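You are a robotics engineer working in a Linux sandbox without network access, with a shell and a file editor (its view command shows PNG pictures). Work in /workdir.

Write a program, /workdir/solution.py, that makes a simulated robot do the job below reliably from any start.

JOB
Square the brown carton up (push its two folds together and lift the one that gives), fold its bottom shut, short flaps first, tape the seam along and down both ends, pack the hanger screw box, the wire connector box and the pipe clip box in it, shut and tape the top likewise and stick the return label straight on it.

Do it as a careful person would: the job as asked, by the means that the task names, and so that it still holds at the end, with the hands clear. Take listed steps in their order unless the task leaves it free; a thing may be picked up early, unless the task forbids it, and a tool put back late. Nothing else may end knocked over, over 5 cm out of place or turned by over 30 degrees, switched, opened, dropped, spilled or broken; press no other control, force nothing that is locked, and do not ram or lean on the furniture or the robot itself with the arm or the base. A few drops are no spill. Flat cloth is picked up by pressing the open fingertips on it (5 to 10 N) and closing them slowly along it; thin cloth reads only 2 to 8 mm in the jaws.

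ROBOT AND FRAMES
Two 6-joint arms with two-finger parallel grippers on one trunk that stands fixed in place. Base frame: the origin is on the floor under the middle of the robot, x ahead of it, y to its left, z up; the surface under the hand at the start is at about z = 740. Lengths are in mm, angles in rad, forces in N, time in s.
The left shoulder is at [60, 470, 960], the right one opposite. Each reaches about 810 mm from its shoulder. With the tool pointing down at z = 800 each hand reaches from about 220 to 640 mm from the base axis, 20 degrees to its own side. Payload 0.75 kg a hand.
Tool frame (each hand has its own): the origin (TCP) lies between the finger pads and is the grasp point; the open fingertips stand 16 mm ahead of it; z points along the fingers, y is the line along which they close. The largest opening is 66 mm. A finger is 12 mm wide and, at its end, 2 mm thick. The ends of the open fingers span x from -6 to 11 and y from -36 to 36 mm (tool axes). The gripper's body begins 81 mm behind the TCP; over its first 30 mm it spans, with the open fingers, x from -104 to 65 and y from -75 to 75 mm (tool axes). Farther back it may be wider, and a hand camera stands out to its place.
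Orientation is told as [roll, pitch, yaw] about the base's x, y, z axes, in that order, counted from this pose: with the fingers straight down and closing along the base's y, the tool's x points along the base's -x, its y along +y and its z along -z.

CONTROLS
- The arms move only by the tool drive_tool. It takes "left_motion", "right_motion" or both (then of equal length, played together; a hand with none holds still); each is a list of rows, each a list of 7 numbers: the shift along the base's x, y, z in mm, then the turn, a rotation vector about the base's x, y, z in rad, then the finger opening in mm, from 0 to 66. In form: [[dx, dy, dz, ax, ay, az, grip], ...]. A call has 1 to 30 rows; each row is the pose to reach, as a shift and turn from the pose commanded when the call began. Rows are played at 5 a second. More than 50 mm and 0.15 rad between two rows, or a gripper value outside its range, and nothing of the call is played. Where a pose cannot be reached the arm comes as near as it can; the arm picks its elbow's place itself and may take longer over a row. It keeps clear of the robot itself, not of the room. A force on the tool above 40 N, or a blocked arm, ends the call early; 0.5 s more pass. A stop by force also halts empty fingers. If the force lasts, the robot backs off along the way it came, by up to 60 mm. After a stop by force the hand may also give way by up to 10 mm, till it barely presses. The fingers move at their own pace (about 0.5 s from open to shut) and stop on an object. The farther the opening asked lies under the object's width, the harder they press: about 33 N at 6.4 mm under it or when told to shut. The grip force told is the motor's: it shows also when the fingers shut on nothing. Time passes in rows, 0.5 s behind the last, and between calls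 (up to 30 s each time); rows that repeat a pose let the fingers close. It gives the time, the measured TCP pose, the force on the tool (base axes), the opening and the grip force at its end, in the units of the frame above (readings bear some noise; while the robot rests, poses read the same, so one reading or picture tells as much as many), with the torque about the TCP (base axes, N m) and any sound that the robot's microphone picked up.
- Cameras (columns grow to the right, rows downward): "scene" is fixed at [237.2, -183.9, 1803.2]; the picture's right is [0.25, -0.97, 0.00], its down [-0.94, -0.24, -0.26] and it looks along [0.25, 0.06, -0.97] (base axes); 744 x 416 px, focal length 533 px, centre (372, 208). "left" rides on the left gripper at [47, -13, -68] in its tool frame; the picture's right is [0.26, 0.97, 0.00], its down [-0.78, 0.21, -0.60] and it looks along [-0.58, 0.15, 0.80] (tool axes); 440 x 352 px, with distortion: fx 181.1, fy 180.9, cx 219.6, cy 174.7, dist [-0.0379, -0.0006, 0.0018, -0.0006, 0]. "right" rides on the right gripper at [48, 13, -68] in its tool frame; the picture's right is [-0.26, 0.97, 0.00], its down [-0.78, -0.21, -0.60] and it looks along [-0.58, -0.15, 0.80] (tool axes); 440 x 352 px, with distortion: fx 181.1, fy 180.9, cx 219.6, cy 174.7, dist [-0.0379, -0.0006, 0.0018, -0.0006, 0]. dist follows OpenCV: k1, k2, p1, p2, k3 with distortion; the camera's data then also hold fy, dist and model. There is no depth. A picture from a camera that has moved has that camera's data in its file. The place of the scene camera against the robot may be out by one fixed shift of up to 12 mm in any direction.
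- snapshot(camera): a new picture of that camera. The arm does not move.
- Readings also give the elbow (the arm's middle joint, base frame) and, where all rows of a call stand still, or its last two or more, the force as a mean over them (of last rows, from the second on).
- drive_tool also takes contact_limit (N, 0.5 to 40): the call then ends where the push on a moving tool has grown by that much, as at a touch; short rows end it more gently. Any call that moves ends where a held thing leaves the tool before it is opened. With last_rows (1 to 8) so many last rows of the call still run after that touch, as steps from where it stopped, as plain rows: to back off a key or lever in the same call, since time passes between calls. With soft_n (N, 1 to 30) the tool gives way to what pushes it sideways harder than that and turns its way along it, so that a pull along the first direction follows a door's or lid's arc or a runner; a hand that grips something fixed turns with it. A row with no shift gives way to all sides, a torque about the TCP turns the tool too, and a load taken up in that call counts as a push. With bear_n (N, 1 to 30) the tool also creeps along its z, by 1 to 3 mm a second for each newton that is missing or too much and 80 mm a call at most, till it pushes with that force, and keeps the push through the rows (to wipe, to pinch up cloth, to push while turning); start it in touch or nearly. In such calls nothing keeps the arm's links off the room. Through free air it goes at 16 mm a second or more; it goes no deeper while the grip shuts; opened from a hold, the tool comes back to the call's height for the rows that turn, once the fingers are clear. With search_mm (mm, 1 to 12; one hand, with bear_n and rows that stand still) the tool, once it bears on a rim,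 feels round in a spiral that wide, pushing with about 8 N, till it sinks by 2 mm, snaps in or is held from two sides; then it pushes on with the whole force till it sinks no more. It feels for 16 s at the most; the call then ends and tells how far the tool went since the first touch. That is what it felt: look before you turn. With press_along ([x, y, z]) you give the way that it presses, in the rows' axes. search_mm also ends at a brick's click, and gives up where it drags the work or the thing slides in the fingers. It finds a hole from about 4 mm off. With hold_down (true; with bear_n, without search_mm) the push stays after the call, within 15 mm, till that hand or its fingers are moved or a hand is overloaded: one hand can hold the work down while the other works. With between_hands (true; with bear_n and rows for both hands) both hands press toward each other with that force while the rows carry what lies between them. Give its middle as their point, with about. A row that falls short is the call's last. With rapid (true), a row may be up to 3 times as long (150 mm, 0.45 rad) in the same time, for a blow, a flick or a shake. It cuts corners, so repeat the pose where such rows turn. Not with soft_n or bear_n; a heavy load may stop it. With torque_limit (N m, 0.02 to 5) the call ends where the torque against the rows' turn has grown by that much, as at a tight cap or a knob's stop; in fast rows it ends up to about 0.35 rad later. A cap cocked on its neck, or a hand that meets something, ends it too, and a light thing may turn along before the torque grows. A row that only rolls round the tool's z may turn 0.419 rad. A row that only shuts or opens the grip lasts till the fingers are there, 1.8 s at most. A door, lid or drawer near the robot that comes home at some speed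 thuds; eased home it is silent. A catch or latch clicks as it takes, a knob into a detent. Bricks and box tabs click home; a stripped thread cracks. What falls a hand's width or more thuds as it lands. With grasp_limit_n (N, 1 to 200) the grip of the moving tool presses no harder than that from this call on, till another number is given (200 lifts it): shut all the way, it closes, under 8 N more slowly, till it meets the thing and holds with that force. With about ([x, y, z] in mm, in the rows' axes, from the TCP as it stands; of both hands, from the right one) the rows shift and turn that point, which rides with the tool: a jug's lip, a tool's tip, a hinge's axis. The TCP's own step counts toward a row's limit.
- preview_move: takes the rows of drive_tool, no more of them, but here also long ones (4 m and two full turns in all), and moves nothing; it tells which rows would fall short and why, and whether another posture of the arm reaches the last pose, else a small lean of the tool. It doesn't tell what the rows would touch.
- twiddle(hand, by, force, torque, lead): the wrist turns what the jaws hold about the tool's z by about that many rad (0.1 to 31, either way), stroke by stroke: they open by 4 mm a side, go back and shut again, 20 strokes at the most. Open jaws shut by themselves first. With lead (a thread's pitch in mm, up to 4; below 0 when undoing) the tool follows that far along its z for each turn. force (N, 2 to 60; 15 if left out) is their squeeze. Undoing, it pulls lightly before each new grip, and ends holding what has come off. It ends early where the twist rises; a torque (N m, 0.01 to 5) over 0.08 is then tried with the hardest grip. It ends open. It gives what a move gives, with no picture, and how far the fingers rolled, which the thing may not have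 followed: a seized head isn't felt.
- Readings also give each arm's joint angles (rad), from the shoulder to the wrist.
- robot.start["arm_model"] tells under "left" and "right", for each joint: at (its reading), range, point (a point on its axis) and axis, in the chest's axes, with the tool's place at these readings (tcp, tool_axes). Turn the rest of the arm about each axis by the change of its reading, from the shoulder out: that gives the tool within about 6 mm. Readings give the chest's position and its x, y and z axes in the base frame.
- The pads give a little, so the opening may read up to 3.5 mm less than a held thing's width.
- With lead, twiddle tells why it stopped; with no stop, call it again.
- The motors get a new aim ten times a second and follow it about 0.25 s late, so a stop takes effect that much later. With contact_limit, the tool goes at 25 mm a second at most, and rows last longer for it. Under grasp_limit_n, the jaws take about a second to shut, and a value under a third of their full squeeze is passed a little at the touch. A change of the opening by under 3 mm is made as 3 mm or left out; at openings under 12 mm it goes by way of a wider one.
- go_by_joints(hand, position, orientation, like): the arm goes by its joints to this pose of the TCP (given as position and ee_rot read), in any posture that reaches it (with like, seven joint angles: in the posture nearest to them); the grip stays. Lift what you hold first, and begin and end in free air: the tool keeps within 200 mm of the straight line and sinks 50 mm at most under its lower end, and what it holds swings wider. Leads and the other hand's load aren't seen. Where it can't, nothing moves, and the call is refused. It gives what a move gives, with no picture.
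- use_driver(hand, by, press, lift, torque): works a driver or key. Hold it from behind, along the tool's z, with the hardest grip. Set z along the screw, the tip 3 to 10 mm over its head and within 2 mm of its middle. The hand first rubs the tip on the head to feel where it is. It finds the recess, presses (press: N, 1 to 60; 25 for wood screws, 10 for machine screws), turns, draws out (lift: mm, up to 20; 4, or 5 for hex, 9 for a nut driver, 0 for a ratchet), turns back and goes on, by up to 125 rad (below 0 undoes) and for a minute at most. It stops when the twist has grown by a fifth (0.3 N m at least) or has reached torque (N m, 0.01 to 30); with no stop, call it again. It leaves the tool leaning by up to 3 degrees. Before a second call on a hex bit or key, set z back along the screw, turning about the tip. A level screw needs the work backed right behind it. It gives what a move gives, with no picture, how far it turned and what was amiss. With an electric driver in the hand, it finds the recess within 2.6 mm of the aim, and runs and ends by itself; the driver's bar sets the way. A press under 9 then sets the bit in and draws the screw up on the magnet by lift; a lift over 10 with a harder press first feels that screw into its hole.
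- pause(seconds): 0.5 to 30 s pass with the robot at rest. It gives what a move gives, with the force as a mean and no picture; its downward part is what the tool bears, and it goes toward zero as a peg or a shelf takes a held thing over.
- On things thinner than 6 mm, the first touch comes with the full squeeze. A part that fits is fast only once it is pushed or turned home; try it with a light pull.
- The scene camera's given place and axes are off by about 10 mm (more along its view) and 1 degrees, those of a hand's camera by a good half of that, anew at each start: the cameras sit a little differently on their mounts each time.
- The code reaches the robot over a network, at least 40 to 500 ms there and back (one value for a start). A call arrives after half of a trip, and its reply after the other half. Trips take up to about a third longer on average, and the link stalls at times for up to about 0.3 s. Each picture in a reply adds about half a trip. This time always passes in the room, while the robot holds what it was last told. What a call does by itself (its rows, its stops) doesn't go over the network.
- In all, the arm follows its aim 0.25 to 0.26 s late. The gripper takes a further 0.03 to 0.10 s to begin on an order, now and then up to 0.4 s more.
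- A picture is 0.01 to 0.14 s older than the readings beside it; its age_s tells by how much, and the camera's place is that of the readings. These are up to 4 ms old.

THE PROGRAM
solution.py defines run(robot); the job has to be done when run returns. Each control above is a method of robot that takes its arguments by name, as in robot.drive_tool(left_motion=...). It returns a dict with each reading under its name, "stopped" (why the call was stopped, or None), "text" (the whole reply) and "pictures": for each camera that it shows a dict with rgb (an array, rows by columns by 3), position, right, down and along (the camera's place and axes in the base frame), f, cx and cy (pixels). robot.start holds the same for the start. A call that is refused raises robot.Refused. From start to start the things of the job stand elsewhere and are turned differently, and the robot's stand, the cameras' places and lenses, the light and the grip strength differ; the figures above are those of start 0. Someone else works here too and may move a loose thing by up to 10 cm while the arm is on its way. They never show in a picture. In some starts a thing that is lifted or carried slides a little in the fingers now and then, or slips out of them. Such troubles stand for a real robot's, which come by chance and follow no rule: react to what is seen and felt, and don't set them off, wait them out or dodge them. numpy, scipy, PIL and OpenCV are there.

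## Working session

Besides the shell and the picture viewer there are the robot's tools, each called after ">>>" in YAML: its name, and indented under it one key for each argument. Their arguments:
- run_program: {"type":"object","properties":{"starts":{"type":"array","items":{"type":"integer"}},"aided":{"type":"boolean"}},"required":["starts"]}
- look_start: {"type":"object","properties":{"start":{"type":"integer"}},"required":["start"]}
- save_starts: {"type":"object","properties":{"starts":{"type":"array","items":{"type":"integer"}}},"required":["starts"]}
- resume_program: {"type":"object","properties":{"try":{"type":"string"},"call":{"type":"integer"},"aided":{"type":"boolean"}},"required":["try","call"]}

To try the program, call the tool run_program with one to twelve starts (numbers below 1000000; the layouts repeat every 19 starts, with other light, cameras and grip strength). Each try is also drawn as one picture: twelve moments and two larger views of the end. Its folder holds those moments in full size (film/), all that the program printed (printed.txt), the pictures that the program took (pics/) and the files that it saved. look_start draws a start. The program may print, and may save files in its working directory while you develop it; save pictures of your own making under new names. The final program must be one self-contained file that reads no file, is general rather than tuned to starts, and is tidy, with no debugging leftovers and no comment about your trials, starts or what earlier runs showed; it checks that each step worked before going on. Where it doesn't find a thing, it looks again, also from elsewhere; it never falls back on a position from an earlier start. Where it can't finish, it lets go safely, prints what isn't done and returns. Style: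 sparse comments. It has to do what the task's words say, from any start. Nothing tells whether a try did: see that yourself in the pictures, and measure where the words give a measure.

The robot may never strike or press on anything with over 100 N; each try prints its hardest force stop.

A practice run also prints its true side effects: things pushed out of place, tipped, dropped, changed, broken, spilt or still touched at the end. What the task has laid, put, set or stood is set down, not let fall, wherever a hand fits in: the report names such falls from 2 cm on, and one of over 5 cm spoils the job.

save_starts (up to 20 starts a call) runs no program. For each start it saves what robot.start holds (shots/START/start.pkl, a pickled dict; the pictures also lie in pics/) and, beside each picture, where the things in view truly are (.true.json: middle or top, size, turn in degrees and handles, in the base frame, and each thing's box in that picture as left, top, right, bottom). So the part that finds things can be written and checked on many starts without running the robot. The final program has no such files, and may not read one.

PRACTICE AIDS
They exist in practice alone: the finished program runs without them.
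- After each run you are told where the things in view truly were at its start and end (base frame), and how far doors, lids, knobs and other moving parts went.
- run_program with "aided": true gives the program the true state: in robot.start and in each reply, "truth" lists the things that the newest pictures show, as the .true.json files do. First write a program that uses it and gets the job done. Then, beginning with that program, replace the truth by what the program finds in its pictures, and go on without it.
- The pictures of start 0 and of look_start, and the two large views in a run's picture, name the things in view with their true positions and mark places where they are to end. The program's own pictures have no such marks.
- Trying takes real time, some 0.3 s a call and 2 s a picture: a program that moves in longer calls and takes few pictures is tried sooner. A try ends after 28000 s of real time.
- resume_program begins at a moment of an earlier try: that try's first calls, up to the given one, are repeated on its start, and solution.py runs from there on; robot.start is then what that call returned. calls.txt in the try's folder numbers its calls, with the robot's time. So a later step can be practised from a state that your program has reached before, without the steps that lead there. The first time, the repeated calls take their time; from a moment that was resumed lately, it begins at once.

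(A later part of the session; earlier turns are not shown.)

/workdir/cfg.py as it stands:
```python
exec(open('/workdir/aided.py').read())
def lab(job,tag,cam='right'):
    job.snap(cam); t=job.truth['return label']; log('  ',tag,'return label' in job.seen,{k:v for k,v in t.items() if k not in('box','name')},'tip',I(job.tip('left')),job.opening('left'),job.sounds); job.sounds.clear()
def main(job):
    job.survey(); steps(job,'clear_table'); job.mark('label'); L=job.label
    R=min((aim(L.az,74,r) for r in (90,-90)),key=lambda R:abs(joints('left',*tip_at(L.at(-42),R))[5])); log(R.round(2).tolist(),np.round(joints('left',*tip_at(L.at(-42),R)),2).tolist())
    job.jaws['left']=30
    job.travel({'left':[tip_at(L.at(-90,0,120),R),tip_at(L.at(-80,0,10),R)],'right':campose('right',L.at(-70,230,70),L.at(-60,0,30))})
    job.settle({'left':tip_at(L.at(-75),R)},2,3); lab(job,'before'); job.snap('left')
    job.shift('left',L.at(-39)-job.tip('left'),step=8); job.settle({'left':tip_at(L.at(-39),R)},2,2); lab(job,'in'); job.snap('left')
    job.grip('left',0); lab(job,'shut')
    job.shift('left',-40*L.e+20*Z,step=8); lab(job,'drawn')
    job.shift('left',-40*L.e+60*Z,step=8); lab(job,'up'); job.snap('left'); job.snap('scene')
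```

View /workdir/v/a.png

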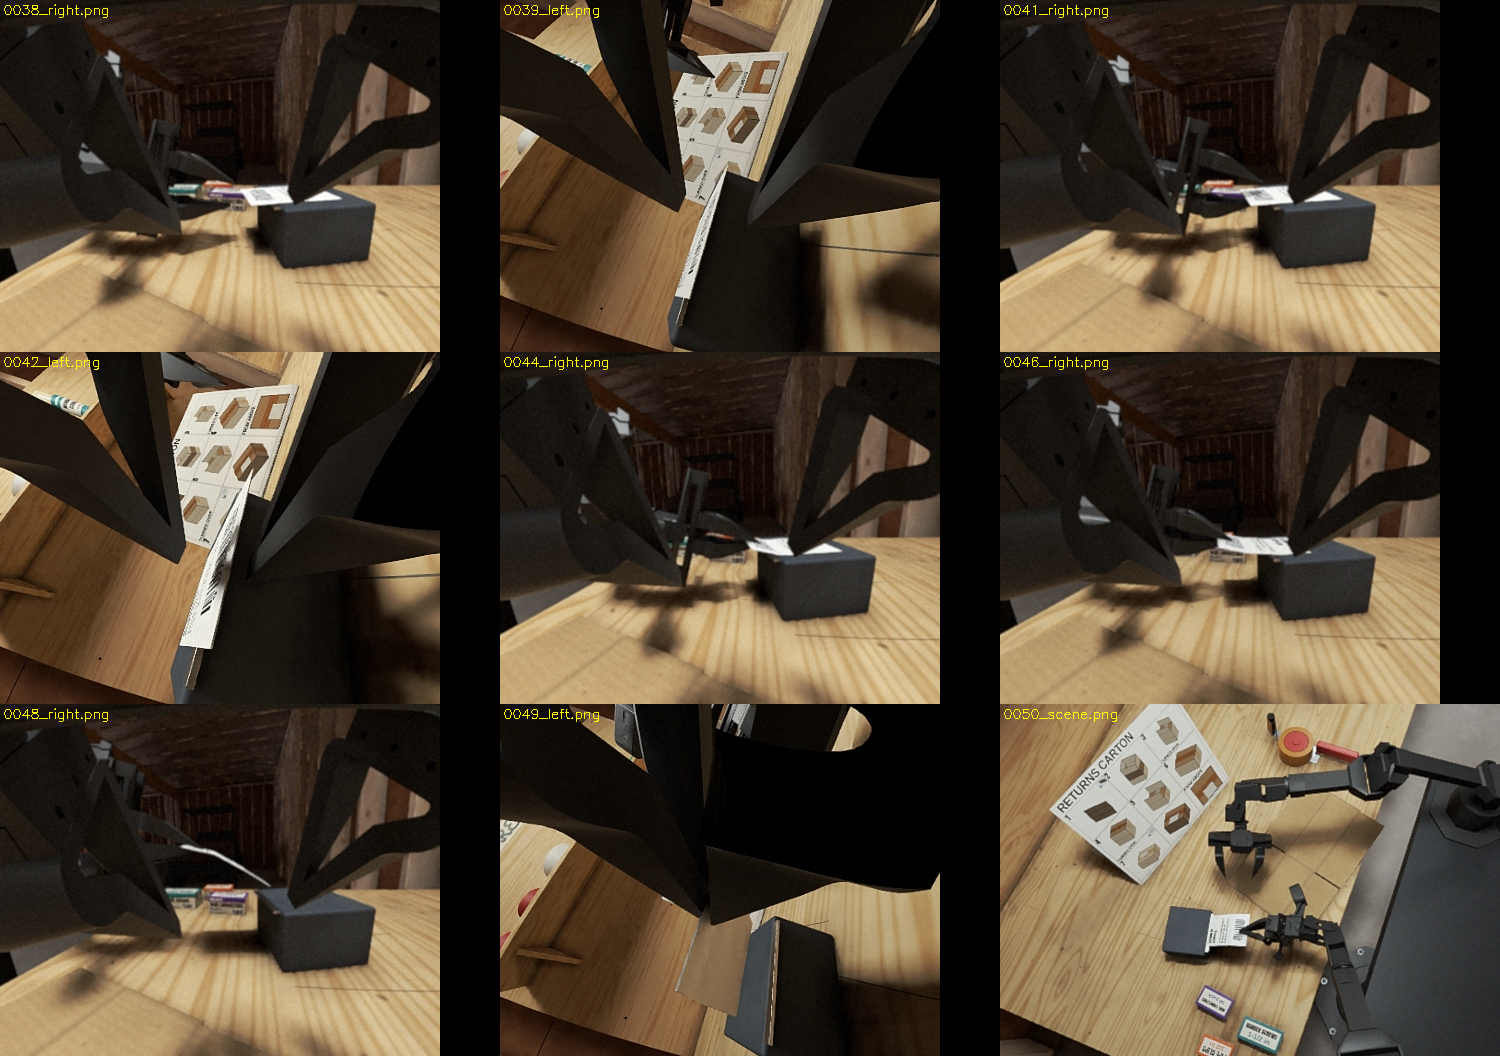

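```bash
cd /workdir && ls && wc -l src/*.py dev.py aided.py cfg.py && cat src/a_base.py
```

```text
__pycache__
aid.py
aided.py
cfg.py
dev.py
last.sh
lg.sh
lib.py
lk.py
maps.py
mont.py
old
pics
runs
shots
solution.py
src
start0
t1.py
tplan.py
v
  274 src/a_base.py
  107 src/b_world.py
    2 src/c_eyes.py
  587 src/d_steps.py
   57 dev.py
   64 aided.py
   13 cfg.py
 1104 total
"""Erect, tape, pack, shut and label a carton with two arms (mm, degrees, N)."""
import itertools

import cv2
import numpy as np

X, Y, Z = np.eye(3)
HANDS = ('left', 'right')
SIDE = {'left': 1, 'right': -1}
DOWN = np.diag([-1., 1, -1])
TABLE = 740.
TIP, WRIST = 16., 199.7
UPPER, FORE, CRANK = np.hypot(300, 60), 300., np.arctan2(60, 300)
RANGE = np.array([[-3.05, 3.05], [-1.81, 1.22], [.04, 3.1], [-3.05, 3.05], [.1, 2.19], [-3.05, 3.05]])
SHOULDER = {h: np.array([60., 470 * SIDE[h], 960]) for h in HANDS}


class Failed(Exception):
    """A step that did not work out."""


# ---------------------------------------------------------------- geometry

def vec(*a):
    return np.array(a, float)


def norm(v):
    return float(np.linalg.norm(v))


def unit(v):
    return v / np.linalg.norm(v)


def sin(a):
    return np.sin(np.radians(a))


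def cos(a):
    return np.cos(np.radians(a))


def wrap(a, period=360):
    return (a + period / 2) % period - period / 2


def heading(a):
    return vec(cos(a), sin(a), 0)


def azimuth(v):
    return np.degrees(np.arctan2(v[1], v[0]))


def level(p, z):
    return vec(p[0], p[1], z)


def rotation(v):
    return cv2.Rodrigues(np.array(v, float))[0]


def turn(axis, a):
    return rotation(axis * np.radians(a))


def rotvec(R):
    v = vec(R[2, 1] - R[1, 2], R[0, 2] - R[2, 0], R[1, 0] - R[0, 1]) / 2
    s, c = norm(v), (np.trace(R) - 1) / 2
    return v * np.arctan2(s, c) / s if s > 1e-9 else cv2.Rodrigues(R)[0].ravel()


def aim(az, tilt, roll=0):
    """Tool that points down, swung up by tilt toward az; at roll 0 its camera is underneath."""
    return turn(Z, az) @ turn(-Y, tilt) @ DOWN @ turn(Z, roll)


def tip_at(p, R):
    return p - TIP * R[:, 2], R


def joints(hand, p, R):
    """Joint angles for a tool pose; a pose too far away gets the stretched arm."""
    w = p - WRIST * R[:, 2] - SHOULDER[hand]
    d = np.clip(norm(w), 30, UPPER + FORE - .01)
    waist, rise = np.arctan2(w[1], w[0]), np.arctan2(norm(w[:2]), w[2])
    upper = rise - np.arccos((d * d + UPPER ** 2 - FORE ** 2) / (2 * d * UPPER)) - CRANK
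    fore = rise + np.arccos((d * d + FORE ** 2 - UPPER ** 2) / (2 * d * FORE))
    M = (rotation(Z * waist) @ rotation(Y * fore)).T @ R
    return vec(waist, upper, fore - upper, np.arctan2(M[1, 2], M[0, 2]),
               np.arccos(np.clip(M[2, 2], -1, 1)), np.arctan2(M[2, 1], -M[2, 0]))


def tool_pose(hand, q):
    p, R = SHOULDER[hand], np.eye(3)
    links = (0 * Z, vec(60, 0, 300), FORE * Z, 0 * Z, 0 * Z, WRIST * Z)
    for axis, link, a in zip((Z, Y, Y, Z, Y, Z), links, q):
        R = R @ rotation(axis * a)
        p = p + R @ link
    return p, R


def stretch(hand, p, R):
    return norm(p - WRIST * R[:, 2] - SHOULDER[hand])


def reaches(hand, p, R, limit=592):
    q = joints(hand, p, R)
    return stretch(hand, p, R) < limit and np.all(q > RANGE[:, 0] + .06) and np.all(q < RANGE[:, 1] - .06)


def within_reach(hand, p, R, limit=596):
    """The pose, drawn level toward the shoulder as far as the arm needs."""
    w = p - WRIST * R[:, 2] - SHOULDER[hand]
    over = norm(w[:2]) - np.sqrt(max(limit ** 2 - w[2] ** 2, 0))
    return p - max(over, 0) * unit(level(w, 0)), R


def blend(a, b, t):
    return a[0] + t * (b[0] - a[0]), rotation(t * rotvec(b[1] @ a[1].T)) @ a[1]


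def row_count(a, b, step, swing):
    return max(1, int(np.ceil(max(norm(b[0] - a[0]) / step, norm(rotvec(b[1] @ a[1].T)) / swing))))


# ---------------------------------------------------------------- moving

HOME = {h: (vec(290, 470 * SIDE[h], 1090), DOWN) for h in HANDS}


class Arms:
    """Keeps track of the commanded poses and turns poses into rows."""

    def __init__(self, robot):
        self.robot, self.read = robot, robot.start
        self.cmd = {h: self.pose(h) for h in HANDS}
        self.jaws = {h: 66. for h in HANDS}
        self.sounds, self.unsure = [], set()

    def call(self, control, **args):
        reply = getattr(self.robot, control)(**args)
        if 'left_position' in reply:
            self.read = reply
        if reply.get('heard'):
            self.sounds.append(str(reply['heard']))
        return reply

    def snap(self, camera):
        return self.call('snapshot', camera=camera)['pictures'][camera]

    def wait(self, seconds):
        self.call('pause', seconds=seconds)

    def pose(self, hand):
        r, p, y = self.read[hand + '_ee_rot']
        return vec(*self.read[hand + '_position']), rotation(Z * y) @ rotation(Y * p) @ rotation(X * r) @ DOWN

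    def tip(self, hand):
        p, R = self.pose(hand)
        return p + TIP * R[:, 2]

    def opening(self, hand):
        return self.read[hand + '_opening']

    def force(self, hand):
        return vec(*self.read[hand + '_ft_force'])

    def sync(self, *hands):
        for h in hands:
            self.cmd[h] = self.pose(h)
            self.unsure.add(h)

    def play(self, paths, **options):
        """Drive through lists of poses, one a row; False if the robot stopped short."""
        n = max(len(path) for path in paths.values())
        paths = {h: path + path[-1:] * (n - len(path)) for h, path in paths.items()}
        for i in range(0, n, 30):
            part = {h: path[i:i + 30] for h, path in paths.items()}
            rows = {h + '_motion': [[*map(float, p - self.cmd[h][0]), *map(float, rotvec(R @ self.cmd[h][1].T)),
                                     float(self.jaws[h])] for p, R in part[h]] for h in part}
            reply = self.call('drive_tool', **rows, **options)
            if reply['stopped'] or any('out of reach' in key for key in reply):
                self.sync(*part)
                return False
            for h in part:
                p, R = part[h][-1]
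                if 'bear_n' in options and 'between_hands' not in options:
                    d = unit(vec(*options.get('press_along', R[:, 2])))
                    p = p + d * ((self.pose(h)[0] - p) @ d)
                    self.unsure.add(h)
                self.cmd[h] = p, R
        return True

    def go(self, ways, step=35, swing=.12, rest=0, **options):
        """Straight lines through the given poses of each hand, in step with each other."""
        ways = {h: [self.cmd[h]] + (way if isinstance(way, list) else [way]) for h, way in ways.items()}
        paths = {h: [] for h in ways}
        for k in range(1, max(len(way) for way in ways.values())):
            legs = {h: (way[min(k - 1, len(way) - 1)], way[min(k, len(way) - 1)]) for h, way in ways.items()}
            n = max(row_count(*leg, step, swing) for leg in legs.values())
            for h, leg in legs.items():
                paths[h] += [blend(*leg, j / n) for j in range(1, n + 1)]
        return self.play({h: path + path[-1:] * rest for h, path in paths.items()}, **options)

    def shift(self, hand, by, **options):
        p, R = self.cmd[hand]
        return self.go({hand: within_reach(hand, p + by, R)}, **options)

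    def travel(self, ways, pace=1.):
        """Through free air, evenly in the joints, so that no joint runs into its stop."""
        paths = {}
        for h, way in ways.items():
            paths[h], a = [], joints(h, *self.cmd[h])
            for goal in way if isinstance(way, list) else [way]:
                b = joints(h, *within_reach(h, *goal))
                fine = [tool_pose(h, a + t * (b - a)) for t in np.linspace(0, 1, 13)]
                n = max(row_count(u, v, pace * 45 / 12, pace * .135 / 12) for u, v in zip(fine, fine[1:]))
                paths[h] += [tool_pose(h, a + j / n * (b - a)) for j in range(1, n + 1)]
                a = b
        if not self.go(paths, step=49, swing=.148):
            raise Failed('an arm was stopped on its way')

    def home(self, *hands):
        self.travel({h: HOME[h] for h in hands or HANDS})
        for h in self.unsure & set(hands or HANDS):
            self.call('go_by_joints', hand=h, position=list(HOME[h][0]), orientation=[0, 0, 0])
            self.cmd[h] = HOME[h]
            self.unsure.remove(h)

    def settle(self, goals, tolerance=2.5, tries=2):
        """Take out the lag of the soft joints."""
        for _ in range(tries):
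            off = {h: goal[0] - self.pose(h)[0] for h, goal in goals.items()}
            if max(map(norm, off.values())) < tolerance:
                break
            self.go({h: within_reach(h, self.cmd[h][0] + off[h] * min(1, 30 / (norm(off[h]) + .1)),
                                     goals[h][1] @ self.pose(h)[1].T @ self.cmd[h][1], 603) for h in goals})

    def land(self, hand, p, R):
        """Come down to a pose from above, allowing for the lag that shows on the way."""
        self.go({hand: within_reach(hand, p + 36 * Z, R)}, step=22)
        for _ in range(2):
            off = p - self.pose(hand)[0]
            if norm(off) > 4:
                self.shift(hand, off, step=12)

    def grip(self, hand, width, force=200, rows=3):
        self.jaws[hand] = width
        self.go({hand: self.cmd[hand]}, rest=rows, grasp_limit_n=force)

    def press(self, hand, force, along=-Z, tries=5, **options):
        """Creep until the tool bears on something with that force."""
        for _ in range(tries):
            before = self.pose(hand)[0]
            self.go({hand: self.cmd[hand]}, rest=9, bear_n=force, press_along=list(map(float, along)), **options)
            if (self.pose(hand)[0] - before) @ along < 2:
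                return True
        return False

    def track(self, ways, lead=None, most=.18, **options):
        """Follow poses one call each, leading with the waist by as much as it lags."""
        lead = lead or dict.fromkeys(ways, 0.)
        for poses in zip(*ways.values()):
            goals = dict(zip(ways, poses))
            swung = {h: within_reach(h, SHOULDER[h] + rotation(Z * lead[h]) @ (p - SHOULDER[h]),
                                     rotation(Z * lead[h]) @ R, 602) for h, (p, R) in goals.items()}
            if not self.go(swung, **options):
                break
            for h, (p, R) in goals.items():
                arm = level(p - SHOULDER[h], 0)
                lead[h] = np.clip(lead[h] + .9 * (p - self.pose(h)[0]) @ np.cross(Z, arm) / (arm @ arm), -most, most)
        return lead
```

```bash
cd /workdir && cat src/b_world.py src/c_eyes.py
```

```text
# ---------------------------------------------------------------- the things

LENGTH, WIDTH, WALL, FLAP, CARD = 240., 170., 94., 85., 4.
ON_FLAPS, ON_BOTTOM = TABLE + 135, TABLE + 53
BOXES = {'hanger screw box': (105, 55, 40), 'wire connector box': (85, 52, 40), 'pipe clip box': (80, 50, 36)}
FEEDER, LABEL, GUN = (120, 118, 75), (114, 76), (330, 125, 65)
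FAR_LIMIT, ROBOT_FRONT = 690., 200.
# Balls (x, y, z, radius) that wrap the open hand, in its tool frame.
HAND_BALLS = np.array([(0, s * y, z, r) for s in (1, -1) for y, z, r in ((36, 12, 5), (42, -12, 12), (48, -50, 22), (55, -97, 22))]
                      + [(45, 0, -85, 22), (-80, 0, -102, 26), (0, 0, -140, 35), (0, 0, -200, 40)], float)


class Thing:
    """Something on the table: e points along it, f across it."""

    def __init__(self, c, az, size=None):
        self.c, self.az, self.size = vec(*c), az, size
        self.e, self.f = heading(az), heading(az - 90)

    def at(self, e=0., f=0., z=0.):
        return self.c + e * self.e + f * self.f + z * Z

    def local(self, p):
        return (p - self.c) @ np.stack([self.e, self.f, Z], 1)

    def outline(self):
        return np.array([self.at(i * self.size[0] / 2, j * self.size[1] / 2) for i in np.linspace(-1, 1, 9)
                         for j in np.linspace(-1, 1, 5)])

    def distance(self, p):
        d = self.local(p)
        over = np.stack([abs(d[..., 0]) - self.size[0] / 2, abs(d[..., 1]) - self.size[1] / 2,
                         p[..., 2] - TABLE - self.size[2]], -1)
        return np.linalg.norm(np.maximum(over, 0), axis=-1)


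TOP = Thing((0, 0, TABLE), 0, (4000, 4000, 0))


def hand_gap(p, R, things):
    balls = p + HAND_BALLS[:, :3] @ R.T
    return min([(t.distance(balls) - HAND_BALLS[:, 3]).min() for t in things], default=99)


def flap_point(k, flap, radius, angle, along=0., off=5.):
    """On the outer face of an upper flap of the standing carton; angle 90 is shut."""
    out, half, hinge, side = {'left': (k.e, LENGTH / 2 + 1, 47, k.f), 'right': (-k.e, LENGTH / 2 + 1, 47, k.f),
                              'front': (-k.f, WIDTH / 2 + 1, 51.5, k.e), 'back': (k.f, WIDTH / 2 + 1, 51.5, k.e)}[flap]
    return (k.c + half * out + hinge * Z + along * side + radius * (cos(angle) * Z - sin(angle) * out)
            + off * (cos(angle) * out + sin(angle) * Z))


# What each stage needs round the carton: rectangles (e0, e1, f0, f1) that must be free above a height,
# places (e, f, z) that each wrist must reach, and the least distance of its middle from the table's edge.
STAGES = {
    'square': dict(free=[(-290, 160, -138, 138, 0), (0, 195, -138, 138, 50), (0, 235, -25, 25, 0),
                         (170, 260, -110, 110, 50), (-430, 0, -60, 60, 0)],
                   left=[(295, 0, 895), (370, 0, 830)], right=[(-70, 0, 1060), (-190, 0, 1110), (-450, 0, 900)],
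                   margin=62, wish=None),
    'bottom': dict(free=[(-130, 130, -90, 90, 0), (-290, 290, -30, 30, 45)],
                   left=[(218, 83, 1150), (221, -115, 1170), (150, 0, 1110)],
                   right=[(-91, -87, 1180), (-87, 46, 1150), (-497, -164, 930), (-340, 0, 875)],
                   margin=108, wish=(395, -60, 90)),
    'top': dict(free=[(-130, 130, -90, 90, 0), (-400, 340, -45, 35, 45)],
                left=[(210, 100, 1040), (221, -115, 1090), (24, 0, 975), (0, -24, 1020), (90, 0, 1160)],
                right=[(-91, -87, 1100), (-87, 46, 1070), (-497, -164, 850), (-340, 0, 815)],
                margin=105, wish=(395, 0, 90)),
}


def zone_gaps(centres, az, zones, points):
    """Least distance of points (x, y, top) from the zones, for each carton place."""
    d = points[None, :, :2] - centres[:, None, :2]
    e, f = d @ heading(az)[:2], d @ heading(az - 90)[:2]
    gaps = [np.where(points[:, 2] > TABLE + z, np.maximum(np.maximum(e0 - e, e - e1), np.maximum(f0 - f, f - f1)), 99).min(1)
            for e0, e1, f0, f1, z in zones]
    return np.min(gaps, 0)


def outlines(things):
    return np.array([level(p, TABLE + t.size[2]) for t in things for p in t.outline()])


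def plan_place(stage, things, edges, now):
    """The carton's best place for a stage of the job."""
    edge, left_edge = edges
    need = STAGES[stage]
    wish = need['wish'] or (*now.c[:2], now.az)
    centres = np.array([(x, y, 0.) for x in np.arange(330, 560, 5) for y in np.arange(-380, 120, 10)])
    best = None
    for az in range(80, 111, 5) if need['wish'] else [now.az]:
        cost = .004 * np.sum((centres[:, :2] - wish[:2]) ** 2, 1) + .3 * (az - wish[2]) ** 2
        gap = zone_gaps(centres, az, need['free'], outlines(things))
        cost += .25 * np.maximum(0, 40 - gap) ** 2 + 12 * np.maximum(0, 15 - gap) ** 2
        for h in HANDS:
            for e, f, z in need[h]:
                wrist = centres + e * heading(az) + f * heading(az - 90) + z * Z
                cost += np.maximum(0, np.linalg.norm(wrist - SHOULDER[h], axis=1) - 565) ** 2
        skew = 120 * abs(cos(az))
        cost += .6 * np.maximum(0, edge + need['margin'] + skew - centres[:, 0]) ** 2
        cost += np.maximum(0, ROBOT_FRONT + 150 + skew / 2 - centres[:, 0]) ** 2
        cost += np.maximum(0, centres[:, 0] + 150 + skew - FAR_LIMIT) ** 2
        cost += .5 * np.maximum(0, centres[:, 1] + 265 - left_edge) ** 2
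        i = cost.argmin()
        if best is None or cost[i] < best[0]:
            best = cost[i], Thing(centres[i], az)
    return best[1]
class Eyes(Arms):
    pass
```

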